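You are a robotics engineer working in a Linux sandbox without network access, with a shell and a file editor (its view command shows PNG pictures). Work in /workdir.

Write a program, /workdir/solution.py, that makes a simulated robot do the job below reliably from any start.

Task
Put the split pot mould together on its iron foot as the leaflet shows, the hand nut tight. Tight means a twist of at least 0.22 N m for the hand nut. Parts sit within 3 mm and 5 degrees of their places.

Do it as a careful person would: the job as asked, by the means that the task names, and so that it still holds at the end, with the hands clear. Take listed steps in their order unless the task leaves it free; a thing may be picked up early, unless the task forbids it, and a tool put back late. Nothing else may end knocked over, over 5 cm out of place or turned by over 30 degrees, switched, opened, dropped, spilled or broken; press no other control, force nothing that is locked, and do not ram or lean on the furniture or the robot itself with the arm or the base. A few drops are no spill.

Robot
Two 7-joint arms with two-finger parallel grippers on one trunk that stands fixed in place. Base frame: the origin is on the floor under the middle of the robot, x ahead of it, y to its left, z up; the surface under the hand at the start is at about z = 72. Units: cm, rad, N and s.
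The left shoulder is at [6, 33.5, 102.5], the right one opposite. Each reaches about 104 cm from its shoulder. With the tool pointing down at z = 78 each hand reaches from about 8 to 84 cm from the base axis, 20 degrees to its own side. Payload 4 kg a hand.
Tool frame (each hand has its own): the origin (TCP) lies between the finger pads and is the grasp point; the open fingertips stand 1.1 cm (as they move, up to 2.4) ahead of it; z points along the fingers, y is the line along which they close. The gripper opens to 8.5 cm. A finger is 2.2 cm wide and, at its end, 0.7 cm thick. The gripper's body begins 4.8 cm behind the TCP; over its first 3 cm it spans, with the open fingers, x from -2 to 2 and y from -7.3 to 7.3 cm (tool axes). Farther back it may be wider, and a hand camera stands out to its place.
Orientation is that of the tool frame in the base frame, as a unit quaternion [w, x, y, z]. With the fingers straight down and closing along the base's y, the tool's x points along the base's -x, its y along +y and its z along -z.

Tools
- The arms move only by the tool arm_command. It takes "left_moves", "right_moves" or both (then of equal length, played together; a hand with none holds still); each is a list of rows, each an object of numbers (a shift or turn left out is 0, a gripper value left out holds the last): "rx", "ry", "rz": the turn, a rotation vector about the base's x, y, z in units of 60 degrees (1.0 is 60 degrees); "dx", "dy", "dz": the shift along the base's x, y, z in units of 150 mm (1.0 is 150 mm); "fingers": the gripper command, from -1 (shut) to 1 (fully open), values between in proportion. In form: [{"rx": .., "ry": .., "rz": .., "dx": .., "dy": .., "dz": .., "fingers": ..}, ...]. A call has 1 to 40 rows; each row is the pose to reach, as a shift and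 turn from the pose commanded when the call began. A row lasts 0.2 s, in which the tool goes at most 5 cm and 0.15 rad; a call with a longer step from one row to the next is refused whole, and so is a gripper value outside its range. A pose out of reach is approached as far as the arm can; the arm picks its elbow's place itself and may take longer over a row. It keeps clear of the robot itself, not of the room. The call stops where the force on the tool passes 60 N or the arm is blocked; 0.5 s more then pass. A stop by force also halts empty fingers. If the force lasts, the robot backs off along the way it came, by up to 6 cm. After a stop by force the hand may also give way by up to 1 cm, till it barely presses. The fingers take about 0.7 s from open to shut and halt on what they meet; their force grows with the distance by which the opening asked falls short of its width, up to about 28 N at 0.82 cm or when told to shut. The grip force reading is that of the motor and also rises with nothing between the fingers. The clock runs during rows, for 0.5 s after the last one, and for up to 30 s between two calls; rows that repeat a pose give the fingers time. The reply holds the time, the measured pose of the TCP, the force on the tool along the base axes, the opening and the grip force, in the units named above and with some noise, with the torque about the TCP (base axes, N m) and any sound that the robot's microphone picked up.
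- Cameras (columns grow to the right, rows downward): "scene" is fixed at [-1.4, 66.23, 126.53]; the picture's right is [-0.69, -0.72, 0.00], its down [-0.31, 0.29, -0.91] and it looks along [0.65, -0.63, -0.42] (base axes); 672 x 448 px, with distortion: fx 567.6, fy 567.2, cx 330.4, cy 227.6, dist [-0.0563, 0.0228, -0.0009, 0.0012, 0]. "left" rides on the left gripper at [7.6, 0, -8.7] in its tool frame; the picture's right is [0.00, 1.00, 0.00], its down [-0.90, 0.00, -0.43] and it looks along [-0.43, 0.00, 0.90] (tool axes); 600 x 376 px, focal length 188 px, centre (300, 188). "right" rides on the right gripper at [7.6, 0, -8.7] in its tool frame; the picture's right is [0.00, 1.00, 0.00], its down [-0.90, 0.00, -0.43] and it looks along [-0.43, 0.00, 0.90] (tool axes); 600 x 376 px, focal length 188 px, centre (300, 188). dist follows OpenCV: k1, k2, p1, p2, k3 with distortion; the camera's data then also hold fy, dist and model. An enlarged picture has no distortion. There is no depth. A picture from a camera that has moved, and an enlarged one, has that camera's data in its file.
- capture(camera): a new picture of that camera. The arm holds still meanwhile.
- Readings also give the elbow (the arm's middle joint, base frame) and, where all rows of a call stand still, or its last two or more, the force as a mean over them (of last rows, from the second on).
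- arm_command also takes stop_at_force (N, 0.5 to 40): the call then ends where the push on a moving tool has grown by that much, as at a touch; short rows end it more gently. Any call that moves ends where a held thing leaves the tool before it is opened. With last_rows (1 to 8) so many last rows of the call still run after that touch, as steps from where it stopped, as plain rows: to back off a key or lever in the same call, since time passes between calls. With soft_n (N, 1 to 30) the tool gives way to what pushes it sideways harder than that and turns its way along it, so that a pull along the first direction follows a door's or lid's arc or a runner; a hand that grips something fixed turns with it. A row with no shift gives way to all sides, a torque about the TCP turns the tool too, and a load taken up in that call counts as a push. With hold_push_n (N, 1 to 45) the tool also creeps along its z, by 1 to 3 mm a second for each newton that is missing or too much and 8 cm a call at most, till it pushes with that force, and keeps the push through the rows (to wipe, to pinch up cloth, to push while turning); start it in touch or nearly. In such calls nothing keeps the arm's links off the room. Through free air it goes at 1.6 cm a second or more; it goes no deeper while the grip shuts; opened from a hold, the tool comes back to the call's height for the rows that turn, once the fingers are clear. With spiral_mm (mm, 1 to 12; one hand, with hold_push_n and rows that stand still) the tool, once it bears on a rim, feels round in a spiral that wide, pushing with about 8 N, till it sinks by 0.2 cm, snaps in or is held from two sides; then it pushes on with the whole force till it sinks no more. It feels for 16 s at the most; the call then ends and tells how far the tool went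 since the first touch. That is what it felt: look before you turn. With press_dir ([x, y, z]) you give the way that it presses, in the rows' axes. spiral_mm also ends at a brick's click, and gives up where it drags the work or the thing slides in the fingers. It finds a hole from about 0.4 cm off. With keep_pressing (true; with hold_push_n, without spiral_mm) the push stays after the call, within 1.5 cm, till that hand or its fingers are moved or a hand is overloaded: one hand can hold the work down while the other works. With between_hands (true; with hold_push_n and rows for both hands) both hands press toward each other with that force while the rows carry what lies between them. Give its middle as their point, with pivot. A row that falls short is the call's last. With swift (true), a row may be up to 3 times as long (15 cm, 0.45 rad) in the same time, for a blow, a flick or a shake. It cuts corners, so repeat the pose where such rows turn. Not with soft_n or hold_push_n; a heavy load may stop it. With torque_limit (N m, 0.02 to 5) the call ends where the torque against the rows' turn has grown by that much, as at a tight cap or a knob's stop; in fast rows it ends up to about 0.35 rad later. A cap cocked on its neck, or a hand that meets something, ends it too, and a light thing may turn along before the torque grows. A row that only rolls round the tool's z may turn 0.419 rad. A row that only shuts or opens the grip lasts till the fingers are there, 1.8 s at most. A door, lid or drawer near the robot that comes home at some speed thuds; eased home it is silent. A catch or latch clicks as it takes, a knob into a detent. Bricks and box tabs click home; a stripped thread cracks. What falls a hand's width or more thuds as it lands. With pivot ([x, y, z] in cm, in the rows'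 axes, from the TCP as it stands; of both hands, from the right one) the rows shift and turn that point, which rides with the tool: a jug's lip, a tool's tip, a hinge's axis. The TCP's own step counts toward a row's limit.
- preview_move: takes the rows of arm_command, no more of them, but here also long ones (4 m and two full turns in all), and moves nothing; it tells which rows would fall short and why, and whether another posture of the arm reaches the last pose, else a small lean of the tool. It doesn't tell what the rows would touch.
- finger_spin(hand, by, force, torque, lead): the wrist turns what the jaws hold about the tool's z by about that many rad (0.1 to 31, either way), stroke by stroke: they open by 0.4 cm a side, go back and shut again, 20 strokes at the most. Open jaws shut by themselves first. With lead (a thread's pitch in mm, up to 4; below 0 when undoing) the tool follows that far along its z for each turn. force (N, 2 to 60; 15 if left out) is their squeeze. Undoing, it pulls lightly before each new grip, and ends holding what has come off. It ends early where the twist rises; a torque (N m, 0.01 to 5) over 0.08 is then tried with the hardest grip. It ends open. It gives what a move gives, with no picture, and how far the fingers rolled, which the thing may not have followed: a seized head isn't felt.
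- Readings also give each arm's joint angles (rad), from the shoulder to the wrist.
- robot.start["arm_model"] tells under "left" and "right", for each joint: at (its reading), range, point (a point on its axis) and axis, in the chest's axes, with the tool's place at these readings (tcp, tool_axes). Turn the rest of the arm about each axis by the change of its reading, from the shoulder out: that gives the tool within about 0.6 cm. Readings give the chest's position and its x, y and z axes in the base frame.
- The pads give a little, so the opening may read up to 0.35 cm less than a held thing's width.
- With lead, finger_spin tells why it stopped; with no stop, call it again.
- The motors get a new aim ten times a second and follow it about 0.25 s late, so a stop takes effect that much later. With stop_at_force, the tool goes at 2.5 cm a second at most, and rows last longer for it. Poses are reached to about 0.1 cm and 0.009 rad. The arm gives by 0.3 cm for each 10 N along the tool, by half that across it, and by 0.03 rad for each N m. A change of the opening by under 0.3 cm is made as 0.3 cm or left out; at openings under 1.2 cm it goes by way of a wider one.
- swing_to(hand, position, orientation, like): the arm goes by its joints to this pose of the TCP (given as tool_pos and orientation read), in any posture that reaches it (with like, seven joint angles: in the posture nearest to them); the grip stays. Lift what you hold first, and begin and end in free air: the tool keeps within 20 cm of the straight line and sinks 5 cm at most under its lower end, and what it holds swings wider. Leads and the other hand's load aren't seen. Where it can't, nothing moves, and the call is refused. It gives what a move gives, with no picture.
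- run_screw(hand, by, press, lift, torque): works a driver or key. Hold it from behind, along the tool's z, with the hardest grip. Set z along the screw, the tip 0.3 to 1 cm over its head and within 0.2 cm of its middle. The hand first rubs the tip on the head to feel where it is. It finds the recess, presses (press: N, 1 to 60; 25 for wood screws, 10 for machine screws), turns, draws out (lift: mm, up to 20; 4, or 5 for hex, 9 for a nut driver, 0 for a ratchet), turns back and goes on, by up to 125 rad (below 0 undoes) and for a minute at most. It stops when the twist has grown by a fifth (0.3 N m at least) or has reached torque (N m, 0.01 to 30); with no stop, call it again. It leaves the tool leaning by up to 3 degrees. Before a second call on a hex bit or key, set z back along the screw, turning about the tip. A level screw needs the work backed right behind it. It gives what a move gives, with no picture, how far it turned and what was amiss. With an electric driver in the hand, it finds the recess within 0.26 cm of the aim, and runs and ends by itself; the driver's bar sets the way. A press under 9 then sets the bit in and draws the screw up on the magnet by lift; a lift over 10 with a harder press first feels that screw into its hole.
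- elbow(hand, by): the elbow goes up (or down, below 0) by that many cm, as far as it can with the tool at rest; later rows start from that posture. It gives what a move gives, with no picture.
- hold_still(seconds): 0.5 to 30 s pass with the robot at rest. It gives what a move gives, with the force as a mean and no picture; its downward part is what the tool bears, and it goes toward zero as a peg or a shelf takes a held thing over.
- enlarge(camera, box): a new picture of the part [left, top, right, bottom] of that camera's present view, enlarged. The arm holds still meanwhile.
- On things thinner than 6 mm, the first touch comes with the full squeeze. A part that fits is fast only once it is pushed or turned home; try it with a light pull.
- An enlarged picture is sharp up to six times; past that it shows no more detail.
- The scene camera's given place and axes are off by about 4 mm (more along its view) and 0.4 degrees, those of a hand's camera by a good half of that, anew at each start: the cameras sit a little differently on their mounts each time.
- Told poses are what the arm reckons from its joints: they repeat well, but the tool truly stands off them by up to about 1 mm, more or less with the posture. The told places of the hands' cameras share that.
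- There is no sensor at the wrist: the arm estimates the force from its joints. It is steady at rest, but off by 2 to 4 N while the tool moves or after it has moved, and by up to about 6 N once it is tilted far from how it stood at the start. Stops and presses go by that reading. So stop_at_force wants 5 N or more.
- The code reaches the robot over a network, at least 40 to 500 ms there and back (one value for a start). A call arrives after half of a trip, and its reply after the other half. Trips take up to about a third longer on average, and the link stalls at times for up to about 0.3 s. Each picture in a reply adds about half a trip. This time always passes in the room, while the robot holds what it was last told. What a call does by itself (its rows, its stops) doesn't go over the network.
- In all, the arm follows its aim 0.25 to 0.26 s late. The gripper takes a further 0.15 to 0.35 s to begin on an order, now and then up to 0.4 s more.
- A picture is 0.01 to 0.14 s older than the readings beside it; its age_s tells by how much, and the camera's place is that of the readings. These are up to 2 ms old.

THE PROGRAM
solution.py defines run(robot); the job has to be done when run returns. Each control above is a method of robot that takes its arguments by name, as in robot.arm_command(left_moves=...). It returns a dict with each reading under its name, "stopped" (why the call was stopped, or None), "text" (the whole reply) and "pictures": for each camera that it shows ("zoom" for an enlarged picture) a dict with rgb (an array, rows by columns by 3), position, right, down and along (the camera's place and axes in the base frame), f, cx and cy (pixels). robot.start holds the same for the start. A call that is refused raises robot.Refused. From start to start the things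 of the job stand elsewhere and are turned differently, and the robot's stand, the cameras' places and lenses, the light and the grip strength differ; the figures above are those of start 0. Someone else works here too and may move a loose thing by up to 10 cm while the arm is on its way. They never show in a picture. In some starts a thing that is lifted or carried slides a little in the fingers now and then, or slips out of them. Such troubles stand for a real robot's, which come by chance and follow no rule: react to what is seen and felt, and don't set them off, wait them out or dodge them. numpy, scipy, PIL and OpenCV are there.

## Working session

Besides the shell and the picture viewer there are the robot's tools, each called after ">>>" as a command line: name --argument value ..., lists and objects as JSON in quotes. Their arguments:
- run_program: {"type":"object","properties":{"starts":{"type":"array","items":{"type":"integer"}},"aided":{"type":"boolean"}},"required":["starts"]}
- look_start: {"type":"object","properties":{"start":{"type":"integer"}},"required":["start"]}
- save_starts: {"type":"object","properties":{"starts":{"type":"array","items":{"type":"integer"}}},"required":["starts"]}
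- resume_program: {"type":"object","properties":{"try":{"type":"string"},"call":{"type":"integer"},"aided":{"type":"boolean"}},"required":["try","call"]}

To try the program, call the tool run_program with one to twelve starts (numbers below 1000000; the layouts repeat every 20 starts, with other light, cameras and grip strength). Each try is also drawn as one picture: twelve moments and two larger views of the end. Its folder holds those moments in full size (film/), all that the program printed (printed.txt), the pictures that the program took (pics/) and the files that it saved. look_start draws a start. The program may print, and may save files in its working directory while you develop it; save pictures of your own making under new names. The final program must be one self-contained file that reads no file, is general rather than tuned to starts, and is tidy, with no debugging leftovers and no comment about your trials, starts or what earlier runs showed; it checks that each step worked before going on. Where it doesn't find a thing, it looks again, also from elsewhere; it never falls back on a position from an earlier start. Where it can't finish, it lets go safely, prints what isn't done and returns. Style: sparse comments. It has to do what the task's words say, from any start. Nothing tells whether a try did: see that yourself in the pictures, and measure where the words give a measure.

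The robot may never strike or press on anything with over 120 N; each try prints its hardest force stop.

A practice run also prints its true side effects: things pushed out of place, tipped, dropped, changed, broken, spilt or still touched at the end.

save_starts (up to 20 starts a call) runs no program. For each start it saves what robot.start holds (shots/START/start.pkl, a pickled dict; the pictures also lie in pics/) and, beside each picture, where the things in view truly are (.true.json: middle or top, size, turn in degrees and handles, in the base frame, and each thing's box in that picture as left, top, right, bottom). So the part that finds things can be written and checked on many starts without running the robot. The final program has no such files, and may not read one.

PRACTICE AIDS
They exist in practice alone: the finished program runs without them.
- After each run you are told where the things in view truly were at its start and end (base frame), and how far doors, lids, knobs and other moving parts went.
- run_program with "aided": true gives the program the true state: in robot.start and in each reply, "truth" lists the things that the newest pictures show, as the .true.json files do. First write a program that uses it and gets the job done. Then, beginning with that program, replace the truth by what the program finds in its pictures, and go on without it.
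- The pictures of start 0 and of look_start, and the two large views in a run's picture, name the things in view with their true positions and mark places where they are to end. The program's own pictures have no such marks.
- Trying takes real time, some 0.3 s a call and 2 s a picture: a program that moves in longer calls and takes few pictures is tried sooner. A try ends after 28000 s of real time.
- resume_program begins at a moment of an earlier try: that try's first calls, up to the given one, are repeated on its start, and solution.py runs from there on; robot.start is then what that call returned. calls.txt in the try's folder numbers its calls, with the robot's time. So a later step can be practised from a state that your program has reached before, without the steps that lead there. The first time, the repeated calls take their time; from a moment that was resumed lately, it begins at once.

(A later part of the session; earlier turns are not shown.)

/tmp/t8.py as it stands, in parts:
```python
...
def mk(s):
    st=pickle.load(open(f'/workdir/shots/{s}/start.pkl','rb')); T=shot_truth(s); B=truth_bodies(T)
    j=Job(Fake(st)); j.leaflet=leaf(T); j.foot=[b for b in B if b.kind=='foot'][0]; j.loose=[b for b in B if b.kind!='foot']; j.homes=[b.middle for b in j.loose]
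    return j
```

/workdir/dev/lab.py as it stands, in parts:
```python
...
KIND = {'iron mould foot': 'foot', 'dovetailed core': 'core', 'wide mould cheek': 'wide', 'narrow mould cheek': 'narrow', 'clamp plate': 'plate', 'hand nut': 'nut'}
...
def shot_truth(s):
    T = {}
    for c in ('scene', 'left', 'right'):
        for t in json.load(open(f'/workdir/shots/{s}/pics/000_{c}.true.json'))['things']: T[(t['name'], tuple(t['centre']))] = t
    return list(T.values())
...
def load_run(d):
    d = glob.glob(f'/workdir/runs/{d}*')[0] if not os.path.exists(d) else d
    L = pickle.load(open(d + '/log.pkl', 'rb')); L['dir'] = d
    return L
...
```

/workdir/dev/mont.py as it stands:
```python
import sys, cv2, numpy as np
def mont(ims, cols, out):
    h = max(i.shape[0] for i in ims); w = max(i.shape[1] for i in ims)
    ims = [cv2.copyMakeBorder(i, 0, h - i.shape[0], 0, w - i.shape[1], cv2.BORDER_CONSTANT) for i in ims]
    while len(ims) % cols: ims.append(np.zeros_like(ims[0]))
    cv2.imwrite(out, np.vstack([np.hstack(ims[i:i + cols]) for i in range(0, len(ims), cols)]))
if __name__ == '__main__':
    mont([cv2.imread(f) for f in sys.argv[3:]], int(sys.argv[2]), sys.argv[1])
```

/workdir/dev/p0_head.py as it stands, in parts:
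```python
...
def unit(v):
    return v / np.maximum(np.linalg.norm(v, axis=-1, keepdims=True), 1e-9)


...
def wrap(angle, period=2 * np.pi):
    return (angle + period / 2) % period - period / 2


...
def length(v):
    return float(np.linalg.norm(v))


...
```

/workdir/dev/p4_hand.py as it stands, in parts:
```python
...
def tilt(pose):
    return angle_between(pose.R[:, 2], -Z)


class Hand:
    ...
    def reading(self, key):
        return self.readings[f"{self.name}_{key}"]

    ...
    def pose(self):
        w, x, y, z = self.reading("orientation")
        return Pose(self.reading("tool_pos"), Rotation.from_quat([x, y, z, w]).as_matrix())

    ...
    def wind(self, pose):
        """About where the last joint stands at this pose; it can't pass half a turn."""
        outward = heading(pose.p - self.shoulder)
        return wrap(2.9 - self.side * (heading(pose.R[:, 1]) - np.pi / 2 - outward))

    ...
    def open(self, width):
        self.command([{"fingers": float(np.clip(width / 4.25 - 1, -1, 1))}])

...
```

```bash
cd /workdir/dev && cat p6_job.py
```

```text
# ---------------------------------------------------------------- the job

SURVEYS = ({"left": [(46, 28), (58, 12)], "right": [(46, -20), (58, -6)]},
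           {"left": [(44, 40), (40, 8), (62, 30)], "right": [(44, -30), (40, -4), (62, -26)]})
# Roll, height, offset and tilt of the hand.
CALIBRATION_VIEWS = ((1.0, 30, 7.6, 0), (1.0, 18, 0, 0), (2.0, 18, 7.6, 0), (3.1, 18, 4, 0.35), (3.1, 18, 1, -0.3), (4.2, 18, 5, 0))
CLOSE_VIEWS = ((0.9, 16, -4, 0), (2.0, 16, 6, 0), (2.7, 16, -4, 0), (4.5, 16, -4, 0))
IN_HAND = np.array([0.5, 0.5, 0.5, 0.1, 0.1, 0.1])
ON_SEAT = np.array([0.05, 0.05, 0.5, 0.01, 0.01, 0.1])
THREAD_START, PITCH_MM = 0.8, 1.25
RUN_DOWN_TWIST, FINAL_TWIST = 0.15, 0.36


class Job(Bench):
    def __init__(self, robot):
        readings = dict(robot.start)
        super().__init__([Hand(robot, name, readings) for name in ("left", "right")])
        self.robot = robot

    # ---- moving about

    def travel(self, hand, goal):
        """Up, across and down to a pose in free air, round the leaflet."""
        start, end = self.raised(hand.aim, hand.load), self.raised(goal, hand.load)
        leaflet = [self.leaflet] if self.leaflet else []
        back = -self.leaflet.pose.R[:, 0] if self.leaflet else -X
        for detour in (0, 4, 8, 12, 16):
            across = hand.path([start + detour * back, end + detour * back, end], start)
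            if all(hand.slack(pose) > 0 and clearance(hand.gripper(pose, hand.width), leaflet) > 1.5 for pose in across[1:-2]):
                break
        else:
            detour = 0
        hand.go(start, start + detour * back, end + detour * back, end, goal)

    def park(self, hand):
        goal = Pose([44, 46 * hand.side, self.table + 34], turn(Z * 1.3 * hand.side) @ DOWN)
        if hand.meeting:
            back = hand.aim @ Pose(-Z * 7)
            hand.move(back, back + Y * (24 * hand.side - back.p[1]))
        elif length(hand.pose.p - goal.p) > 2:
            self.travel(hand, goal)
        if hand.meeting or hand.twisted:
            hand.swing(goal, hand.wind(goal))
        hand.meeting = False

    def take_turn(self, hand):
        self.park(self.other(hand))
        if hand.meeting or hand.twisted:
            self.park(hand)

    # ---- looking

    def look_round(self, hand, body, stations, margin):
        centre = flat(body.middle) + Z * body.corners[:, 2].min()
        outward = heading(centre - hand.shoulder)
        views = []
        for roll, height, aside, pitch in stations:
            R = turn(Z * (outward + hand.side * roll)) @ DOWN
            self.travel(hand, self.free_pose_near(hand, Pose(centre - aside * R[:, 0] + Z * height, R @ turn(Y * pitch))))
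            views.append(hand.look(body.corners, margin))
        return views

    def calibrate(self, hand):
        """Learns how the hand's camera sits, and the bench's height, from looks at the foot all round."""
        views, others = self.look_round(hand, self.foot, CALIBRATION_VIEWS, 1.0), self.obstacles(self.foot)
        foot, _ = search(self.foot, views, Z, [0] if self.fitted else turns(self.foot, 0.12), 1.2, 0.3, others)
        before = hand.mount.copy()
        foot, _ = fit(foot, views, np.array([3, 3, 0.15, 0.002, 0.002, 1]), others, (0.8, 0.6, 0.4, 0.3, 0.2, 0.12, 0.08, 0.06), True)
        if min(fit(foot, [view], RESTING / 100, others, (0.08,))[1] for view in views) < 0.5:
            hand.mount[:] = before
            raise Trouble("the iron foot isn't where it was seen")
        hand.calibrated = True
        self.loose = [part.at(part.pose + Z * (foot.pose.p[2] - self.table)) for part in self.loose]
        self.foot, self.table = foot.at(upright(foot.pose.p, yaw_of(foot))), foot.pose.p[2]

    def survey(self):
        """Finds the foot and the loose parts, from further places if the first don't show them."""
        views = []
        for places in SURVEYS:
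            for hand in self.hands:
                self.take_turn(hand)
                for x, y in places[hand.name]:
                    self.travel(hand, Pose([x, y, self.table + 32], DOWN))
                    views.append(hand.picture(hand.frame[[0, 1, 0, 1]] * [0.18, 0, 0.82, 0.64]))
            if self.leaflet is None:
                scene = self.robot.enlarge(camera="scene", box=[0, 0, *self.robot.start["pictures"]["scene"]["rgb"].shape[1::-1]])
                self.leaflet = find_leaflet(views + [View(scene["pictures"]["zoom"], np.zeros(6))], self.table)
            found = self.find_foot(views)
            if found and self.find_parts(views):
                return
        if not found:
            raise Trouble("the iron foot can't be seen")

    def find_foot(self, views):
        if not self.fitted:
            feet = find("foot", views, self.table, [self.leaflet] if self.leaflet else [])
            self.foot = feet[0] if feet else self.foot
            return bool(feet)
        others = self.obstacles(self.foot)
        for angles, reach, step in (([0], 0.6, 0.3), (turns(self.foot, 0.17), 14, 0.5)):
            foot, _ = search(self.foot, views, Z, angles, reach, step, others)
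            foot, _ = fit(foot, views, RESTING, others, reaches=(0.5, 0.3))
            if search(foot, views, Z, [0], 0.4, 0.2, others)[1] > 0.35:
                self.foot = foot
                return True
        return False

    def find_parts(self, views):
        """Keeps the parts that still stand where they did and looks for the rest. Tells whether all are found."""
        self.loose = [part for part in self.loose if search(part, views, Z, [0], 0.6, 0.2, self.obstacles(part))[1] > 0.35]
        if not self.homes:
            for kind in dict.fromkeys(self.missing()):
                self.loose += find(kind, views, self.table, self.obstacles(), self.missing().count(kind))
            self.homes = [part.middle for part in self.loose]
        for kind in self.missing():
            for suspect in self.suspects(kind, views):
                part = self.inspect(suspect)
                if part:
                    self.loose.append(part)
                    break
        return not self.missing()

    def suspects(self, kind, views):
        """Where a part that fell or was moved seems to be: at its seat, on the bench or on the mould."""
        known, centre = self.obstacles(), self.foot.pose.p
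        seats = self.seats(kind) if kind == ORDER[len(self.fitted)] else []
        seats = {tuple(seat.p.round()): seat.p + Z * (THREAD_START / 2 if kind == "nut" else 0) for seat in seats}
        levels = (DISC_TOP, CORE_TOP) if self.fitted else (DISC_TOP,)
        spots = [centre + Z * level + turn(Z * k * np.pi / 3) @ X * 3.6 for level in levels for k in range(6)]
        for models, places, reach, least in (([Body(kind, Pose())], seats.values(), 0.6, 0.3),
                                             (rests(kind), free_peaks(kind, views, self.table, known)[:6], 3.0, 0.1),
                                             (rests(kind), spots, 2.4, 0.1)):
            seen = sorted(sightings(models, places, views, self.table, known, reach), key=second, reverse=True)
            yield from (body for body, score in seen[:2] if score > least)

    def inspect(self, suspect):
        """The part as it truly lies, seen closely from several sides; or None."""
        hands = [hand for hand in self.hands if not hand.load]
        hand = min(hands, key=lambda hand: abs(suspect.middle[1] - hand.shoulder[1]) + 20 * (not hand.calibrated))
        self.take_turn(hand)
        if not hand.calibrated:
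            self.calibrate(hand)
        views = self.look_round(hand, suspect, CLOSE_VIEWS, 2.5)
        place = flat(suspect.middle) + Z * suspect.corners[:, 2].min()
        return identify(suspect.kind, place, views, self.table, self.obstacles())

    def measure(self, hand, body, anchor, others, reach=1.5, angles=(0,)):
        """The body, shifted and turned on the level till its anchor point lies as a close picture shows it."""
        view = hand.look(body.corners, reach / 2 + 0.3)
        seen, _ = search(body, [view], Z, angles, reach, 0.2, others)
        seen, support = fit(seen, [view], STANDING, others)
        if support < 0.55:
            raise Trouble(f"the {NAMES[body.kind]} isn't where it was seen")
        spin = wrap(spin_between(body.pose.R, seen.pose.R), 2 * np.pi / (body.shape.symmetry if body.lean < 0.1 else 1))
        point = body.pose(anchor)
        return body.at(body.pose.turned(Z * spin, point) + flat(seen.pose(anchor) - point))

    def check_load(self, hand):
        """Sees how the part now sits in the fingers."""
        for steps, reach in ((3, 0.8), (14, 2.4)):
            view = hand.look(hand.held.corners, 0.75 * reach, at_load=True)
            part, _ = search(hand.held, [view], hand.pose.R[:, 1], np.arange(-steps, steps + 1) * 0.05, reach, 0.16)
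            part, support = fit(part, [view], IN_HAND, reaches=(0.2, 0.12, 0.08, 0.05, 0.04))
            if support > (0.7 if steps == 3 else 0.55):
                hand.load = part.at(hand.pose.inverse() @ part.pose)
                return
        raise Trouble(f"the {NAMES[part.kind]} doesn't sit in the fingers as it should")

    # ---- picking up

    def pick(self, kind):
        """Takes hold of a part of this kind, first of one that lies on the mould. Returns the hand."""
        for _ in range(6):
            parts = [part for part in self.loose if part.kind == kind]
            if not parts:
                raise Trouble(f"no {NAMES[kind]} can be seen")
            hand, part, grip = self.plan(self.on_mould(kind) or parts)
            unready = [each for each in ([hand] if grip.from_top else self.hands) if not each.calibrated]
            self.take_turn(unready[0] if unready else hand)
            if unready:
                self.calibrate(unready[0])
                continue
            self.travel(hand, self.raised(part.pose @ grip.pose, None))
            self.loose.remove(part)
            seen = self.measure(hand, part, grip.centre, self.obstacles(), angles=turns(part, 0.12) if part.lean < 0.1 else [0])
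            if abs(spin_between(part.pose.R, seen.pose.R)) < 0.3 and np.isfinite(self.take_cost(hand, seen, grip)):
                self.grasp(hand, seen, grip)
                hand.rest = seen.pose.R
                return hand
            self.loose.append(seen)
        raise Trouble(f"the {NAMES[kind]} can't be picked up")

    def grasp(self, hand, part, grip):
        take = part.pose @ grip.pose
        over = take @ Pose(Z * (take.inverse()(part.corners)[:, 2].min() - 3.2))
        hand.open(grip.opening)
        if hand.move(over) or hand.move(take, step=0.5, stop_at_force=8):
            raise Trouble(f"the fingers met something beside the {NAMES[part.kind]}")
        hand.open(0)
        if abs(hand.width - grip.width + 0.15) > 0.45:
            hand.open(grip.opening)
            raise Trouble(f"the fingers didn't close on the {NAMES[part.kind]}")
        hand.load, hand.grip = part.at(hand.pose.inverse() @ part.pose), grip

    def lift(self, hand):
        hand.move(hand.aim + Z, step=0.5, settle=0)
        self.travel(hand, self.raised(hand.aim, hand.load))
        self.check_load(hand)

    def release(self, hand):
        hand.load = None
        hand.open(hand.width + 0.9)
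        hand.move(self.raised(hand.aim, None), step=1.5)

    def carry(self, hand, *poses, **options):
        """Moves the held part through the poses."""
        return hand.move(*[pose @ hand.load.pose.inverse() for pose in poses], **options)

    def set_down(self, hand):
        self.take_turn(hand)
        part = self.free_place(hand)
        self.travel(hand, (part.pose + Z * 3) @ hand.load.pose.inverse())
        self.carry(hand, part.pose + -Z, step=0.4, settle=0, stop_at_force=6)
        self.release(hand)
        self.loose.append(part)

    def pass_over(self, giver):
        """Gives a part that is held from the side or from below to the other hand, which takes it by its top."""
        taker, kind = self.other(giver), giver.load.kind
        grips = self.receiving_grips(taker, kind)

        def passing(grip):
            return self.passing_cost(giver, giver.load.pose.inverse(), giver.width, grip)

        best = cheapest(grips, passing)
        if best is None:
            raise Trouble(f"the other hand can't take the {NAMES[kind]} over")
        hold, grip = giver.load.pose.inverse(), best[1]
        half = angle_between(hold.R[:, 2], grip.pose.R[:, 2]) / 2
        aims = [[0, -hand.side * np.sin(half), -np.cos(half)] for hand in (giver, taker)]
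        R = Rotation.align_vectors([*aims, Z], [hold.R[:, 2], grip.pose.R[:, 2], grip.pose.R[:, 0]], [1, 1, 0.01])[0].as_matrix()
        meeting = Pose([48, 0, self.table + 35] - R @ giver.load.shape.middle, R)
        poses = {giver: meeting @ hold, taker: meeting @ grip.pose @ Pose(-Z * 7)}
        for hand in poses:
            self.park(hand)
        for hand, pose in poses.items():
            hand.swing(pose + Y * 16 * hand.side, 0)
            hand.meeting = True
        for hand, pose in poses.items():
            hand.go(pose)
        self.check_load(giver)
        if np.isinf(passing(grip)):
            raise Trouble(f"the {NAMES[kind]} slid in the fingers")
        self.grasp(taker, giver.held, grip)
        taker.rest, giver.load = np.eye(3), None
        giver.open(giver.width + 0.8)
        self.park(giver)
        self.park(taker)
        self.check_load(taker)
        return taker

    # ---- putting on

    def sight(self, hand, seat):
        """Looks at the mould from above. Returns the seat as it truly stands."""
        kind = hand.load.kind
        self.travel(hand, self.viewpoint(hand, seat, hand.load))
        before = self.foot
        angles = np.arange(-2, 3) * 0.05 if self.fitted else turns(before, 0.1)
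        self.foot = self.measure(hand, before, Z * POST_TOP, self.obstacles(before), angles=angles)
        seat = self.foot.pose @ before.pose.inverse() @ seat
        if kind == "core":
            return seat
        mould = self.mould()
        base = mould.pop(-1 if kind == "nut" else 1)
        seen = self.measure(hand, base, Z * base.shape.corners[:, 2].max(), mould, reach=0.2)
        return seen.pose @ base.pose.inverse() @ seat

    def insert(self, hand, seat):
        """Lowers the held part onto its seat. Tells whether it went down."""
        kind = hand.load.kind
        out = seat.R[:, 0] * 0.25 * (kind in CHEEKS)
        entry = {"core": POST_TOP, "plate": STUD_TOP, "nut": STUD_TOP}.get(kind, CORE_TOP) - SEAT_HEIGHT[kind]
        self.carry(hand, seat + Z * (self.table + STUD_TOP + 0.8 - seat.p[2]) + out)
        self.check_load(hand)
        # A cheek comes down just outside its place and moves in along the dovetail's taper.
        way = [seat + Z * (entry + 0.4) + out, seat + Z * (entry - 0.3) + out, seat + Z * (entry - 0.9)]
        end, margin = 0.0, 0.7
        if kind == "wide":
            # The inner finger stops on the core, and the cheek slides the rest of the way.
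            end = self.table + CORE_TOP - (seat @ hand.load.pose.inverse())(Z * fingertip(hand.width))[2]
        if kind == "nut":
            way, end, margin = way[:1], THREAD_START, 0.27

        def sticks():
            return hand.held.pose.p[2] - seat.p[2] > end + margin

        self.carry(hand, *way, seat + Z * (end - 0.7 * margin), step=0.3, settle=0, stop_at_force=7)
        if sticks():
            hand.command([{}, {}], spiral_mm=4, hold_push_n=10, press_dir=[0, 0, -1])
        return not sticks()

    def put_on(self, hand):
        """Takes the held part to the mould. Returns the hand that then holds it and its seat."""
        kind = hand.load.kind
        self.lift(hand)
        if not hand.grip.from_top:
            hand = self.pass_over(hand)
        for _ in range(2):
            seat = self.easiest_seat(hand, hand.load, hand.width, hand.aim)[1]
            if seat is None:
                raise Trouble(f"the {NAMES[kind]} can't be fitted as it is held")
            seat = self.sight(hand, seat)
            if self.insert(hand, seat):
                return hand, seat
        raise Trouble(f"the {NAMES[kind]} sticks above its seat")

    def screw(self, hand, seat):
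        """Runs the nut down its stud and tightens it."""
        def spin(by, torque):
            stopped = hand.call("finger_spin", hand=hand.name, by=by, force=15, torque=torque, lead=PITCH_MM)["stopped"]
            if stopped and "twist" not in stopped:
                raise Trouble(f"the hand nut can't be turned: {stopped}")
            return bool(stopped)

        seated = seat.p[2] + hand.pose.p[2] - hand.held.pose.p[2]
        hand.load = None
        if not any(spin(12.5, RUN_DOWN_TWIST) and hand.pose.p[2] < seated + 0.4 for _ in range(5)):
            raise Trouble("the hand nut doesn't run down")
        if not spin(1.2, FINAL_TWIST):
            raise Trouble("the hand nut doesn't get tight")

    def confirm(self, hand, part):
        view, mould = hand.look(part.corners, 0.4), self.mould()
        seen, _ = search(part, [view], Z, turns(part, 0.1) if part.kind == "nut" else [0], 0.2, 0.2, mould)
        seen, support = fit(seen, [view], ON_SEAT, mould)
        if support < 0.65 or abs(seen.pose.p[2] - part.pose.p[2]) > 0.28:
            raise Trouble(f"the {NAMES[part.kind]} isn't seen on its seat")
        self.note_fitted(part)

    def add(self, kind):
        for part in self.loose:
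            if part.kind == kind != "nut" and self.seat_under(part, 0.25):
                self.loose.remove(part)
                return self.note_fitted(Body(kind, self.seat_under(part, 0.25)))
        hand = self.pick(kind)
        seat = self.seat_under(hand.held, THREAD_START + 0.3) if kind == "nut" else None
        if seat:
            hand.move(hand.aim + -0.2 * Z, stop_at_force=5)
        else:
            hand, seat = self.put_on(hand)
            if kind == "nut" and (length(hand.load.pose.p[:2]) > 0.25 or tilt(hand.pose) > 0.06):
                # The wrist turns about its own axis, so the nut needs a new grip in the middle.
                self.loose.append(Body(kind, seat + Z * THREAD_START))
                return self.release(hand)
        if kind == "nut":
            self.screw(hand, seat)
        self.release(hand)
        self.confirm(hand, Body(kind, seat))

    # ---- the whole

    def part_hands(self):
        for hand in sorted(self.hands, key=lambda hand: hand.load is not None):
            if hand.meeting:
                self.park(hand)

    def empty_hands(self):
        for hand in self.hands:
            if hand.load:
                self.set_down(hand)

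    def assemble(self):
        """Fits the parts in order, with a fresh look at the bench after each trouble. Returns the last one if it gives up."""
        troubles = [0] * len(ORDER)
        while True:
            try:
                self.part_hands()
                self.survey()
                self.empty_hands()
                while len(self.fitted) < len(ORDER):
                    self.add(ORDER[len(self.fitted)])
                return None
            except (Trouble, self.robot.Refused) as trouble:
                troubles[len(self.fitted)] += 1
                if troubles[len(self.fitted)] > 6:
                    return trouble

    def leave(self):
        for step in (self.part_hands, self.empty_hands, *[partial(self.park, hand) for hand in self.hands]):
            try:
                step()
            except (Trouble, self.robot.Refused) as trouble:
                print("While leaving:", trouble)


def run(robot):
    job = Job(robot)
    trouble = job.assemble()
    job.leave()
    if trouble:
        print(f"Not fitted: {', '.join(NAMES[kind] for kind in ORDER[len(job.fitted):])} ({trouble}).")
    else:
        print("The mould is together and the hand nut is tight.")
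```

```bash
cd /workdir/dev && cat devlog.py sab.py lab.py; cat /tmp/brief.sh; cat /tmp/t8.py /tmp/t10.py; ls /workdir /workdir/runs
```

```text
# ---------------------------------------------------------------- development log (not in the final file)
import pickle as _pk, time as _time, traceback as _tb, sys as _sys
np.set_printoptions(suppress=True, linewidth=220, precision=2)
_LOG = dict(views=[], calls=[], fits=[])
_T = {"truth": [], "t": 0.0}
_K = {'iron mould foot': 'foot', 'dovetailed core': 'core', 'wide mould cheek': 'wide', 'narrow mould cheek': 'narrow', 'clamp plate': 'plate', 'hand nut': 'nut'}
def _say(*a):
    print(f"[{len(_LOG['calls'])} {_T['t']:.0f}s]", *a, file=_OUT, flush=True)
_OUT = open("dev.txt", "w")
def _show(b): return f"{b.kind} {b.pose.p.round(2)} yaw {np.degrees(heading(b.pose.R[:,0])):.1f} lean {np.degrees(b.lean):.1f}"
def _true(b):
    c = [t for t in _T["truth"] if _K.get(t["name"]) == b.kind]
    if not c: return ""
    t = min(c, key=lambda t: length(t["centre"] - b.middle))
    return f" | true {t['centre'][:2]} z{t['foot_top_z']} yaw {t['yaw']} tilt {t['tilt']}"
class _Spy:
    def __init__(s, robot): s._r = robot; s.start = robot.start; s.Refused = robot.Refused
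    def __getattr__(s, name):
        f = getattr(s._r, name)
        def g(**kw):
            try: r = f(**kw)
            except s._r.Refused as e:
                _say("REFUSED", name, e); raise
            _T["t"] = r.get("time", _T["t"])
            if r.get("truth"): _T["truth"] = r["truth"]
            _LOG["calls"].append((name, kw, {k: v for k, v in r.items() if k not in ("pictures", "text")}))
            if name in ("enlarge", "capture"): return r
            if name == "hold_still": return r
            h = kw.get("hand") or ("left" if "left_moves" in kw else "right")
            opts = {k: v for k, v in kw.items() if not k.endswith("_moves") and k != "hand"}
            if h + "_tool_pos" not in r and name != "preview_move":
                _say(name, "NO READINGS", list(r)); return r
            if name == "preview_move":
                _say(name, h, r["text"][:300]); return r
            _say("  ", name if name != "arm_command" else f"cmd{len(kw[h + '_moves'])}", h[0], opts or "", np.array(r[h + "_tool_pos"]), "F", np.array(r[h + "_contact_force"]), "M", np.array(r[h + "_moment"]), "w", r[h + "_width"], "j7", r[h + "_joint angles"][6], "STOP " + str(r["stopped"])[:110] if r["stopped"] else "", *[f"{k}={v}" for k, v in r.items() if not k.startswith(("left", "right", "chest", "stopped")) and k not in ("pictures", "text", "truth", "time", "stopped")])
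            if name != "arm_command" or "spiral_mm" in kw: _say("     TEXT", [l for l in r["text"].split("\n") if not l.startswith(("left_", "right_", "chest", "time", "truth"))][:4])
            return r
        return g
_pic0 = Hand.picture
def _pic(self, box, at_load=False):
    v = _pic0(self, box, at_load); v.number = len(_LOG["views"])
    _LOG["views"].append(dict(jpg=cv2.imencode(".png", v.rgb)[1], f=v.f, centre=v.centre, told=(v.told.p, v.told.R), mount=self.mount.copy(), hand=self.name, tool=(self.pose.p, self.pose.R), width=self.width, load=None if v.load is None else (v.load.kind, v.load.pose.p, v.load.pose.R, None), truth=_T["truth"], call=len(_LOG["calls"])))
    return v
Hand.picture = _pic
_fit0 = fit
def fit(body, views, spread=RESTING, others=(), *a, **k):
    b, s = _fit0(body, views, spread, others, *a, **k)
    who = _sys._getframe(1).f_code.co_name
    if who not in ("match_at", "find_leaflet"):
        _say(f"fit/{who}/{_sys._getframe(2).f_code.co_name} v{[getattr(v, 'number', -1) for v in views]} {_show(b)} support {s:.2f}{_true(b)}")
        pack = lambda b: (b.kind, b.pose.p, b.pose.R, None if b.shape is SHAPES.get(b.kind) else b.shape.lofts)
        _LOG["fits"].append(dict(who=who, views=[getattr(v, 'number', -1) for v in views], start=pack(body), body=pack(b), others=[pack(o) for o in others], support=s, spread=spread))
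    return b, s
def _trace(name, after=None):
    f = getattr(Job, name)
    def g(self, *a, **k):
        t = _time.process_time()
        _say(">", name, *[x if isinstance(x, str) else x.name for x in a if isinstance(x, (str, Hand))])
        try: r = f(self, *a, **k)
        except Trouble as e:
            _say("TROUBLE in", name, e); raise
        if after: _say("<", name, f"cpu {_time.process_time() - t:.1f}", after(self, r, *a))
        return r
    setattr(Job, name, g)
def _plan_text(j, r, *a):
    h, p, g = r
    return f"{h.name} {_show(p)} top {g.from_top} centre {g.centre} z {g.pose.R[:, 2]} y {g.pose.R[:, 1]} tilt {tilt(p.pose @ g.pose):.2f} wind {h.wind(p.pose @ g.pose):.2f} slack {h.slack(p.pose @ g.pose):.1f}"
_trace("survey", lambda j, r, *a: "\n      ".join(_show(b) for b in j.obstacles()))
_trace("calibrate", lambda j, r, h: f"mount {h.mount[:3].round(3).tolist()} {(h.mount[3:] * 1000).round(1).tolist()} table {j.table:.2f}")
_trace("plan", _plan_text)
_trace("check_load", lambda j, r, h, *a: f"load {h.load.pose.p.round(3).tolist()} axis {h.load.pose.R[:, 2].round(3).tolist()} x {h.load.pose.R[:, 0].round(3).tolist()}")
_trace("sight", lambda j, r, *a: f"seat {r.p.round(3).tolist()} {np.degrees(heading(r.R[:,0])):.2f}")
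_trace("insert", lambda j, r, h, s: f"{r} left {h.held.pose.p[2] - s.p[2]:.2f}")
_trace("inspect", lambda j, r, b: f"suspect {_show(b)} -> {r and _show(r) + ' up ' + str(r.pose.R[2]) + _true(r)}")
for _n in ("add", "grasp", "release", "screw", "pass_over", "set_down", "leave"): _trace(_n)
_sight0 = sightings
def sightings(*a):
    for b, s in _sight0(*a):
        if _sys._getframe(1).f_code.co_name != "find": _say(f"sighting {_show(b)} {s:.2f}")
        yield b, s
_search0 = search
def search(*a, **k):
    b, s = _search0(*a, **k)
    if _sys._getframe(1).f_code.co_name in ("find_foot", "find_parts") or _sys._getframe(2).f_code.co_name == "find_parts" and _sys._getframe(1).f_code.co_name == "<listcomp>": _say(f"search {_show(b)} {s:.2f}")
    return b, s
_run0 = run
def run(robot):
    try:
        _run0(_Spy(robot))
    except Exception:
        _say(_tb.format_exc()); print(_tb.format_exc()[-600:])
    finally:
        _say("cpu", _time.process_time())
        _pk.dump(_LOG, open("log.pkl", "wb"))

_SAB = dict(kinds=None, rng=None)
_lift0 = Job.lift
def _lift(self, hand):
    _lift0(self, hand)
    if _SAB["rng"] is None:
        _SAB["rng"] = np.random.default_rng(int(abs(sum(self.robot.start["left_tool_pos"])) * 100) + _SEED)
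        _SAB["kinds"] = set(_KINDS)
    rng, kind = _SAB["rng"], hand.load.kind
    if kind not in _SAB["kinds"]: return
    _SAB["kinds"].discard(kind)
    _say("SABOTAGE", kind)
    if kind in ("plate", "nut"):
        R = turn(-X * hand.side * rng.uniform(1.62, 1.8)) @ DOWN
        self.park(hand)
        hand.swing(Pose([46, 20 * hand.side, 106], R), 0); hand.meeting = True
        hand.move(hand.aim + -Z * 13)
        hand.load = None; hand.open(6)
        hand.move(hand.aim + Z * 13)
    else:
        a = rng.uniform(0, 6.28); axis = np.array([np.cos(a), np.sin(a), 0])
        goal = hand.aim.turned(axis * rng.uniform(0.45, 0.65)) + -Z * 3.5
        hand.move(goal)
        hand.load = None; hand.open(8.5)
    robot_wait = self.robot.hold_still(seconds=2)
    raise Trouble("dropped on purpose")
Job.lift = _lift
_SEED, _KINDS = 0, ("core", "narrow", "wide", "plate", "nut")
import sys, pickle, glob, time, os
sys.path.insert(0, '/workdir/dev')
from mont import mont
for f in sorted(glob.glob('/workdir/dev/p[0-9]_*.py')):
    exec(compile(open(f).read(), f, 'exec'))
KIND = {'iron mould foot': 'foot', 'dovetailed core': 'core', 'wide mould cheek': 'wide', 'narrow mould cheek': 'narrow', 'clamp plate': 'plate', 'hand nut': 'nut'}
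def truth_bodies(T):
    return [Body(KIND[t['name']], Pose([t['centre'][0], t['centre'][1], t['foot_top_z'][0]], turn(Z * np.radians(t['yaw'])))) for t in T if t['name'] in KIND]
def mkview(e, mount=None):
    g = Body('gripper', Pose(*e['pose']), gripper_shape(e.get('width', 8.5))) if e.get('pose') is not None else None
    return View(e['pic'], np.zeros(6) if mount is None else mount, g)
def draw(view, bodies, others=(), k=1):
    im = cv2.resize(view.rgb[..., ::-1].copy(), None, fx=k, fy=k, interpolation=cv2.INTER_CUBIC)
    for b in bodies:
        idx = view.visible_edges(b, [o for o in list(bodies) + list(others) if o is not b])
        for u, v in (view.project(b.pose(b.shape.edges()[0][idx])) + .5) * k - .5:
            cv2.circle(im, (int(round(u * 16)), int(round(v * 16))), 12, (0, 0, 255), -1, cv2.LINE_AA, 4)
    return im
def show(b): return f"{b.kind} {b.pose.p.round(3)} yaw {np.degrees(heading(b.pose.R[:,0])):.2f} lean {np.degrees(b.lean):.2f}"
import json
def shot_truth(s):
    T = {}
    for c in ('scene', 'left', 'right'):
        for t in json.load(open(f'/workdir/shots/{s}/pics/000_{c}.true.json'))['things']: T[(t['name'], tuple(t['centre']))] = t
    return list(T.values())
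def shot_views(s):
    st = pickle.load(open(f'/workdir/shots/{s}/start.pkl', 'rb'))
    return [mkview(dict(pic=st['pictures'][h], pose=(st[h + '_tool_pos'], DOWN))) for h in ('left', 'right')], st
np.set_printoptions(suppress=True, linewidth=200)
def load_run(d):
    d = glob.glob(f'/workdir/runs/{d}*')[0] if not os.path.exists(d) else d
    L = pickle.load(open(d + '/log.pkl', 'rb')); L['dir'] = d
    return L
def log_view(L, i, mount=None):
    e = L['views'][i]; R = e['told'][1]
    pic = dict(rgb=cv2.imdecode(e['jpg'], 1), f=e['f'], cx=e['centre'][0] + .5, cy=e['centre'][1] + .5, position=e['told'][0], right=R[:, 0], down=R[:, 1], along=R[:, 2])
    v = View(pic, e['mount'].copy() if mount is None else mount, Body('gripper', Pose(*e['tool']), gripper_shape(min(e['width'], 8.5))))
    v.load = unpack(e['load']) if e.get('load') else None
    v.tool = Pose(*e['tool']); v.truth = e['truth']
    return v
def unpack(b): return Body(b[0], Pose(b[1], b[2]), None if b[3] is None else Shape(b[3]))
def draw_fits(L, numbers, out='/tmp/m.png', cols=2):
    ims = []
    for n in numbers:
        fs = [f for f in L['fits'] if n in f['views']]
        v = log_view(L, n)
        im = draw(v, [unpack(fs[-1]['body'])], [unpack(o) for o in fs[-1]['others']]) if fs else v.rgb[..., ::-1].copy()
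        cv2.putText(im, f"v{n} " + (f"{fs[-1]['support']:.2f}" if fs else ''), (4, 16), 0, 0.55, (255, 0, 255), 2); ims.append(im)
    mont(ims, cols, out)
#!/bin/sh
grep -v "^\[[0-9]* [0-9]*s\]    cmd.*[0-9] $\|TEXT\|^      [a-z]* \[\|fit/calibrate\|> plan\|> check_load\|> sight\|> insert\|> release\|fit/identify\|fit/<listcomp>\|fit/find_foot" $1/dev.txt | cut -c1-${2:-200}
exec(open('/workdir/dev/lab.py').read())
class Fake:
    def __init__(s,st): s.start=st
def leaf(T):
    tl=[t for t in T if t['name']=='leaflet']
    if not tl: return None
    R=turn(Z*np.radians(tl[0]['yaw']+90)); return Body('leaflet',Pose(np.array([*tl[0]['centre'][:2],72])-R[:,0]*9.65,R))
def mk(s):
    st=pickle.load(open(f'/workdir/shots/{s}/start.pkl','rb')); T=shot_truth(s); B=truth_bodies(T)
    j=Job(Fake(st)); j.leaflet=leaf(T); j.foot=[b for b in B if b.kind=='foot'][0]; j.loose=[b for b in B if b.kind!='foot']; j.homes=[b.middle for b in j.loose]
    return j
exec(open('/tmp/t8.py').read())
rng=np.random.default_rng(1)
for s in (0,4,9,13):
    j=mk(s)
    for h in j.hands: h.calibrated=True
    for n,kind in enumerate(ORDER):
        p0=[p for p in j.loose if p.kind==kind][0]
        if n in (0,1,3,5,6):
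          out=[]
          for m in rests(kind)[1:]+[leanings(kind)[rng.integers(len(leanings(kind)))]]:
            for _ in range(50):
                p=resting(m.at(Pose(R=turn(Z*rng.uniform(0,6.28))@m.pose.R)),flat(p0.middle)+Z*72+flat(rng.normal(0,3,3)))
                if min(min(o.distance(p.corners).min(),p.distance(o.corners).min()) for o in j.obstacles(p0))>0.1 and p.middle[0]>31: break
            j.loose[j.loose.index(p0)]=p; t0=time.time()
            try:
                h,_,g=j.plan([p])
                b=cheapest(j.receiving_grips(j.other(h),kind),lambda t:j.passing_cost(h,g.pose,g.width,t))
                out.append(f"up{np.round(m.pose.R[2],1)} {h.name[0]}{'T' if g.from_top else ''} t{tilt(p.pose@g.pose):.2f} {j.take_cost(h,p,g):.1f} "+(f"pass {b[0]:.1f} th{np.degrees(angle_between(g.pose.R[:,2],b[1].pose.R[:,2])):.0f}" if b else 'NOPASS')+f" {time.time()-t0:.0f}s")
            except Trouble as e: out.append(f"up{np.round(m.pose.R[2],1)} NONE {p.middle.round()}")
            j.loose[j.loose.index(p)]=p0
          print(s,kind,*out,sep=' | ',flush=True)
        j.loose.remove(p0); j.note_fitted(Body(kind,j.seats(kind)[0]))
/workdir:
dev
pics
runs
shots
solution.py
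start0

/workdir/runs:
002_start0
003_start17
004_start4
005_start20
005_start21
005_start22
005_start23
007_start9
008_start9
009_start9
010_start9
011_start9
012_start4
013_start4
014_start0
014_start1
014_start10
014_start13
014_start16
014_start19
014_start2
014_start20
015_start4
016_start4
016_start9
```

```bash
cd /workdir && /tmp/brief.sh runs/016_start4 200 | tail -60; grep -n -i "refus" -A2 runs/016_start9/dev.txt | head -40
```

```text
[23 54s] < calibrate cpu 1.0 mount [-0.218, 0.282, 0.216] [1.6, 2.5, 2.3] table 71.96
[23 54s] < plan cpu 0.0 right core [32.12 -6.65 71.96] yaw 29.5 lean 0.0 top True centre [0.  0.  4.4] z [ 0.  0. -1.] y [ 1. -0.  0.] tilt 0.00 wind 1.05 slack 13.2
[25 60s] fit/measure/pick v[10] core [32.51 -6.73 71.99] yaw 29.6 lean 0.1 support 0.94 | true [32.4, -6.7] z[72.0, 79.0] yaw 30.0 tilt 0
[25 60s] > grasp right
[32 71s] fit/check_load/g v[11] core [32.45 -6.73 84.82] yaw 29.8 lean 0.1 support 0.89 | true [32.4, -6.7] z[84.8, 91.8] yaw 30.0 tilt 0
[32 71s] < check_load cpu 0.1 load [0.04, 0.017, 6.52] axis [0.002, 0.003, -1.0] x [0.001, 1.0, 0.003]
[32 71s] SABOTAGE core
[34 74s]    cmd1 r  [32.55 -6.8  87.85] F [ 0.   1.8 -0.5] M [-0.31  0.09  0.  ] w 8.51 j7 0.38  heard=thud
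[35 77s] TROUBLE in add dropped on purpose
[35 77s] > survey
[45 99s] search narrow [34.13  0.99 71.96] yaw -30.8 lean 0.0 0.59
[45 99s] search narrow [ 33.45 -15.12  71.96] yaw 7.7 lean 0.0 0.39
[45 99s] search wide [35.51 36.55 71.96] yaw -41.7 lean 0.0 0.62
[45 99s] search wide [49.15 15.85 71.96] yaw 112.6 lean 0.0 0.64
[45 99s] search plate [35.3  14.79 71.96] yaw 13.0 lean 0.0 0.71
[45 99s] search nut [58.66 26.48 71.96] yaw 16.6 lean 0.0 0.65
[45 99s] sighting core [45.6  -2.67 73.56] yaw 10.0 lean 0.0 0.00
[45 99s] sighting core [34.09 -8.69 74.36] yaw -95.5 lean 90.0 0.59
[45 99s] sighting core [34.12 -8.58 74.36] yaw -137.6 lean 90.0 0.56
[45 99s] sighting core [ 65.12 -10.5   74.36] yaw 150.0 lean 90.0 0.13
[45 99s] sighting core [34.09 -8.68 74.36] yaw -86.7 lean 90.0 0.59
[45 99s] sighting core [38.55 53.53 71.96] yaw 88.6 lean 0.0 0.12
[45 99s] sighting core [ 65.36 -10.57  74.43] yaw 174.5 lean 90.0 0.13
[45 99s] > inspect
[53 128s] < inspect cpu 4.3 suspect core [34.09 -8.69 74.36] yaw -95.5 lean 90.0 -> core [34.15 -8.65 74.49] yaw 115.1 lean 90.1 up [ 1. -0. -0.] | true [32.3, -5.7] z[72.0, 76.8] yaw 31.0 tilt 90
[53 128s] < survey cpu 18.1 leaflet [65.84 20.64 72.  ] yaw 0.8 lean 0.0
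[53 128s] > add core
[53 128s] < plan cpu 0.5 right core [34.15 -8.65 74.49] yaw 115.1 lean 90.1 top False centre [0.  0.  1.5] z [-1.  0. -0.] y [0. 1. 0.] tilt 0.00 wind 1.11 slack 13.2
[54 139s] > calibrate left
[66 161s] fit/<genexpr>/calibrate v[20] foot [45.61 -2.53 71.9 ] yaw 77.8 lean 0.1 support 0.98 | true [45.5, -2.5] z[72.0, 83.6] yaw -12.0 tilt 0
[66 161s] fit/<genexpr>/calibrate v[21] foot [45.61 -2.54 71.9 ] yaw 77.9 lean 0.1 support 0.92 | true [45.5, -2.5] z[72.0, 83.6] yaw -12.0 tilt 0
[66 161s] fit/<genexpr>/calibrate v[22] foot [45.61 -2.53 71.9 ] yaw 77.8 lean 0.1 support 0.99 | true [45.5, -2.5] z[72.0, 83.6] yaw -12.0 tilt 0
[66 161s] fit/<genexpr>/calibrate v[23] foot [45.61 -2.53 71.9 ] yaw 77.8 lean 0.1 support 0.98 | true [45.5, -2.5] z[72.0, 83.6] yaw -12.0 tilt 0
[66 161s] fit/<genexpr>/calibrate v[24] foot [45.61 -2.53 71.9 ] yaw 77.8 lean 0.1 support 0.90 | true [45.5, -2.5] z[72.0, 83.6] yaw -12.0 tilt 0
[66 161s] fit/<genexpr>/calibrate v[25] foot [45.62 -2.53 71.9 ] yaw 77.8 lean 0.1 support 0.96 | true [45.5, -2.5] z[72.0, 83.6] yaw -12.0 tilt 0
[66 161s] < calibrate cpu 1.0 mount [-0.112, -0.067, -0.262] [-4.5, 0.1, 0.0] table 71.90
[66 161s] < plan cpu 0.2 right core [34.15 -8.65 74.43] yaw 115.1 lean 90.1 top False centre [0.  0.  1.5] z [-1.  0. -0.] y [0. 1. 0.] tilt 0.00 wind 1.11 slack 13.2
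[69 172s] fit/measure/pick v[26] core [34.15 -8.68 74.46] yaw 147.7 lean 90.3 support 0.90 | true [32.3, -5.7] z[72.0, 76.8] yaw 31.0 tilt 90
[69 172s] > grasp right
[76 183s] fit/check_load/g v[27] core [34.12 -8.71 87.19] yaw 169.4 lean 90.3 support 0.92 | true [32.2, -5.7] z[84.7, 89.5] yaw 31.0 tilt 90
[76 183s] < check_load cpu 0.1 load [-1.476, 0.026, 1.097] axis [1.0, -0.002, 0.003] x [0.003, -0.004, -1.0]
[76 183s] > pass_over right
[78 195s]    swing_to r {'position': [47.97752272062068, -18.211302531670068, 106.24335313005118], 'orientation': [-0.2725877645288145, 0.6533905573301, 0.6517852813658569, 0.2719423417121278], 'like'
[79 204s]    swing_to l {'position': [47.99968107218084, 23.09308567596027, 114.02410331770582], 'orientation': [0.2705661649475434, 0.6550069816746149, 0.6520873856665886, -0.2693359348427224], 'like
[82 208s] fit/check_load/g v[28] core [ 47.95  -2.5  104.36] yaw -90.8 lean 44.7 support 0.90 | true [47.8, 0.0] z[102.7, 111.1] yaw 0.0 tilt 45
[82 208s] < check_load cpu 0.1 load [-1.479, 0.034, 1.111] axis [1.0, -0.003, 0.0] x [0.0, -0.007, -1.0]
[82 208s] > grasp left
[89 224s]    swing_to r {'position': [44.0, -46.0, 105.90289861031485], 'orientation': [0.0, 0.6051864057360395, 0.7960837985490558, 0.0], 'like': [0, 0.4, -0.3, 1.4, 0.1, 1.4, 1.9157654313446013]} [ 
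[90 227s] REFUSED swing_to it found no way there; nothing moved
[91 228s] REFUSED swing_to it found no way there; nothing moved
[92 230s] REFUSED swing_to it found no way there; nothing moved
[93 232s] REFUSED swing_to it found no way there; nothing moved
[94 235s] REFUSED swing_to it found no way there; nothing moved
[95 236s] REFUSED swing_to it found no way there; nothing moved
[95 236s] > leave
[96 238s] REFUSED swing_to it found no way there; nothing moved
[96 238s] > set_down left
[97 238s] REFUSED swing_to it found no way there; nothing moved
[98 239s] REFUSED swing_to it found no way there; nothing moved
[98 239s] cpu 34.575748471
522:[287 762s] REFUSED swing_to it found no way there; nothing moved
523-[287 762s] > survey
524-[288 766s]    cmd16 l  [ 46.03  27.96 103.99] F [-1.5 -1.  -2.2] M [ 0.24 -0.25 -0.03] w 3.36 j7 2.944 
--
672:[382 964s] REFUSED swing_to it found no way there; nothing moved
673-[382 964s] > survey
674-[383 968s]    cmd16 l  [ 45.88  28.07 103.95] F [-1.2 -1.   1.4] M [ 0.34 -0.46 -0.01] w 3.29 j7 2.979 
```

```bash
cd /workdir && cat > /tmp/j1.py <<'E'
exec(open('/workdir/dev/lab.py').read())
for d in ('016_start4','016_start9'):
    L=load_run(d)
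    prev=None
    for i,(name,kw,r) in enumerate(L['calls']):
        if name=='swing_to':
            h=kw['hand']
            print(d,i,h,'from',np.round(prev[h+'_joint angles'],2),'to',np.round(r[h+'_joint angles'],2),np.round(kw['position']),'like j7',round(kw['like'][6],2), 't',r['time']-prev['time'])
        if 'left_joint angles' in r: prev=r
st=pickle.load(open('/workdir/shots/0/start.pkl','rb'))
for h in ('left','right'):
    print(h, st['arm_model'][h])
E
python /tmp/j1.py
```

```text
016_start4 77 right from [ 0.12  0.24  0.58  1.57 -0.13  1.37  2.32] to [-0.92  1.09 -1.8   1.65  0.51  1.16  0.82] [ 48. -18. 106.] like j7 0.0 t 7.0
016_start4 78 left from [-0.73  0.26 -0.52  1.55  0.14  1.36  2.03] to [ 0.13  0.34  0.58  1.48 -0.88  1.75 -1.1 ] [ 48.  23. 114.] like j7 0.0 t 9.800000000000011
016_start4 88 right from [-1.    1.08 -1.89  1.51  0.47  1.36  0.87] to [-0.35  0.23 -0.01  1.55  0.    1.36  2.17] [ 44. -46. 106.] like j7 1.92 t 5.599999999999994
016_start9 1 right from [ 1.87 -0.55  1.68  1.59  0.55  1.5   1.63] to [-0.3   0.22  0.04  1.56 -0.    1.36  2.18] [ 44. -46. 106.] like j7 1.94 t 6.4
016_start9 169 right from [ 0.04  0.23  0.47  1.57 -0.1   1.36  2.29] to [-0.9   0.62 -1.17  1.67 -0.26  1.07  1.54] [ 48. -18. 106.] like j7 0.0 t 5.399999999999977
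016_start9 170 left from [-0.49  0.23 -0.2   1.56  0.04  1.35  2.13] to [-0.69  0.37 -0.58  1.46 -0.59  1.49  0.23] [ 48.  23. 114.] like j7 0.0 t 6.400000000000034
016_start9 180 right from [-1.    0.59 -1.18  1.51 -0.26  1.31  1.56] to [-0.34  0.23  0.    1.55 -0.01  1.36  2.18] [ 44. -46. 106.] like j7 1.94 t 4.0
016_start9 182 left from [-0.71  0.37 -0.6   1.45 -0.57  1.5   0.22] to [-0.36  0.23 -0.04  1.55  0.01  1.37  2.16] [ 44.  46. 106.] like j7 1.92 t 6.599999999999966
016_start9 252 left from [-0.99  0.34 -0.9   1.54  0.26  1.38  1.91] to [ 2.23 -1.23  1.08  1.75  0.71  1.26  2.1 ] [ 46.  17. 108.] like j7 0.0 t 9.5
016_start9 253 right from [-0.33  0.22 -0.01  1.56  0.01  1.35  2.17] to [-0.59  0.39 -0.44  1.38 -0.61  1.56 -0.01] [ 50. -24. 115.] like j7 0.0 t 7.300000000000068
016_start9 263 left from [ 2.13 -1.22  0.98  1.6   0.63  1.48  2.21] to [-0.3   0.22  0.04  1.56 -0.01  1.36  2.18] [ 44.  46. 106.] like j7 1.92 t 7.199999999999932
016_start9 265 right from [-0.59  0.38 -0.45  1.39 -0.61  1.54 -0.02] to [-0.36  0.23 -0.03  1.55  0.01  1.36  2.16] [ 44. -46. 106.] like j7 1.94 t 7.199999999999932
left {'at': [-0.01606, 0.16371, -0.429, 1.46485, 0.06842, 1.52472, 2.73057], 'range': [[-3.05433, 3.05433], [-2.19911, 2.19911], [-3.05433, 3.05433], [0.03491, 2.53073], [-3.05433, 3.05433], [-2.04204, 2.04204], [-3.05433, 3.05433]], 'point': [[6.0, 33.0, -12.84], [5.99, 33.54, 0.0], [9.41, 34.23, 20.76], [12.58, 33.7, 41.56], [31.42, 24.8, 40.71], [41.12, 20.56, 40.25], [41.16, 20.53, 23.51]], 'axis': [[0.0, 0.0, -1.0], [-0.016, 0.9999, 0.0], [0.1629, 0.0026, 0.9866], [0.3957, 0.9159, -0.0678], [0.916, -0.399, -0.0429], [0.3994, 0.9168, 0.0006], [0.0032, -0.0008, -1.0]], 'slides': [False, False, False, False, False, False, False], 'tcp': [41.21, 20.52, 9.3],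 'tool_axes': [[-1.0, -0.0002, -0.0032], [-0.0002, 1.0, -0.0008], [0.0032, -0.0008, -1.0]]}
right {'at': [-0.10315, 0.32725, -0.74997, 1.48597, 0.22375, 1.41494, 2.48657], 'range': [[-3.05433, 3.05433], [-2.19911, 2.19911], [-3.05433, 3.05433], [0.03491, 2.53073], [-3.05433, 3.05433], [-2.04204, 2.04204], [-3.05433, 3.05433]], 'point': [[6.0, -33.0, -12.84], [5.94, -33.53, 0.0], [12.61, -34.86, 19.92], [18.97, -35.05, 39.98], [34.95, -22.01, 36.91], [43.24, -15.62, 35.28], [43.24, -15.6, 18.53]], 'axis': [[0.0, 0.0, 1.0], [0.1029, 0.9947, 0.0], [-0.3198, 0.0331, -0.9469], [-0.5667, 0.7943, 0.2191], [-0.7837, -0.6017, 0.1541], [-0.6089, 0.7932, 0.0], [-0.0009, -0.0006, 1.0]], 'slides': [False, False, False, False, False, False, False], 'tcp': [43.26, -15.59, 4.33], 'tool_axes': [[-1.0, 0.0004, -0.0009], [0.0004, 1.0, 0.0006], [0.0009, 0.0006, -1.0]]}
```

```bash
cd /workdir && cat > /tmp/j2.py <<'E'
exec(open('/tmp/t8.py').read())
j=mk(0)
def wa(self,pose):
    wrist = pose.p - self.wrist_back * pose.R[:, 2] - self.shoulder
    reach=length(wrist); out=wrist/reach
    along=(self.upper**2-self.fore**2+reach**2)/(2*reach)
    fore=unit(wrist-along*out-np.sqrt(max(self.upper**2-along**2,0))*unit(Z-out*out[2]))
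    f=pose.R.T@fore
    return np.arccos(f[2]), wrap(self.side*np.arctan2(f[1],f[0]))
rows=[]
for d in glob.glob('/workdir/runs/01[456]*'):
    try: L=load_run(d)
    except Exception as e: continue
    for name,kw,r in L['calls']:
        if name!='arm_command': continue
        for h in j.hands:
            if h.name+'_moves' in kw:
                h.readings.update(r); q=h.reading('joint angles'); p=h.pose
                b,w=wa(h,p)
                rows.append((h.side,tilt(p),q[5],b,q[6],h.wind(p),w,h.twisted))
R=np.array(rows)
for side in (1,-1):
  for lo,hi in ((0,.1),(.1,.4),(.4,2)):
    m=R[(R[:,0]==side)&(R[:,1]>=lo)&(R[:,1]<hi)]
    pc=lambda v:np.percentile(v,[1,10,50,90,99]).round(2)
    print(side,lo,len(m),'old',pc(wrap(m[:,4]-m[:,5])),'new+',pc(wrap(m[:,4]-m[:,6])),'new-',pc(wrap(m[:,4]+m[:,6])),'j6',pc(m[:,2]-m[:,3]))
E
python /tmp/j2.py; grep -h preview runs/*/dev.txt | head -3
```

```text
1 0 684 old [-0.35 -0.06  0.2   0.52  0.74] new+ [-3.03 -2.34 -0.58  2.44  3.  ] new- [-0.59 -0.3  -0.04  0.28  0.51] j6 [-0.01 -0.    0.01  0.06  0.14]
1 0.1 28 old [-0.05  0.05  0.27  0.4   0.5 ] new+ [-0.73 -0.72  0.13  0.34  2.33] new- [-0.4  -0.24  0.02  0.11  0.22] j6 [-0.02 -0.01  0.    0.02  0.04]
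1 0.4 29 old [-0.43 -0.32  0.7   1.1   1.2 ] new+ [-3.06 -2.83  0.06  2.32  2.57] new- [-1.41 -0.54 -0.    0.14  0.85] j6 [-0.24 -0.15 -0.07  0.13  0.18]
-1 0 453 old [-0.12  0.02  0.24  0.5   0.89] new+ [-3.05 -2.18 -1.15  2.25  2.88] new- [-0.36 -0.22 -0.02  0.25  0.63] j6 [-0.01 -0.01  0.01  0.04  0.16]
-1 0.1 30 old [0.16 0.21 0.26 0.34 0.49] new+ [-2.17 -2.15  0.12  2.03  2.19] new- [-0.12 -0.1   0.02  0.14  0.2 ] j6 [-0.03 -0.02 -0.01 -0.    0.01]
-1 0.4 22 old [-0.7  -0.39  0.8   1.33  1.6 ] new+ [-2.44 -1.21  0.32  2.8   3.07] new- [-1.45 -1.17 -0.14 -0.07  0.33] j6 [-0.99 -0.27 -0.1   0.08  0.12]
[7 28s] preview_move left every row is in reach
[9 32s] preview_move right every row is in reach
[19 73s] preview_move left every row is in reach
```

```bash
cd /workdir && cat > /tmp/j3.py <<'E'
exec(open('/workdir/dev/lab.py').read())
for s in range(20):
    T=shot_truth(s)
    print(s,[(t['name'],np.round(t['centre'][:2]).tolist(),t['foot_top_z'][1]) for t in T if t['name'] not in KIND], 'foot',[np.round(t['centre'][:2]).tolist() for t in T if t['name']=='iron mould foot'])
E
python /tmp/j3.py
```

```text
Traceback (most recent call last):
  File "/tmp/j3.py", line 4, in <module>
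    print(s,[(t['name'],np.round(t['centre'][:2]).tolist(),t['foot_top_z'][1]) for t in T if t['name'] not in KIND], 'foot',[np.round(t['centre'][:2]).tolist() for t in T if t['name']=='iron mould foot'])
                                                           ~^^^^^^^^^^^^^^
KeyError: 'foot_top_z'
```

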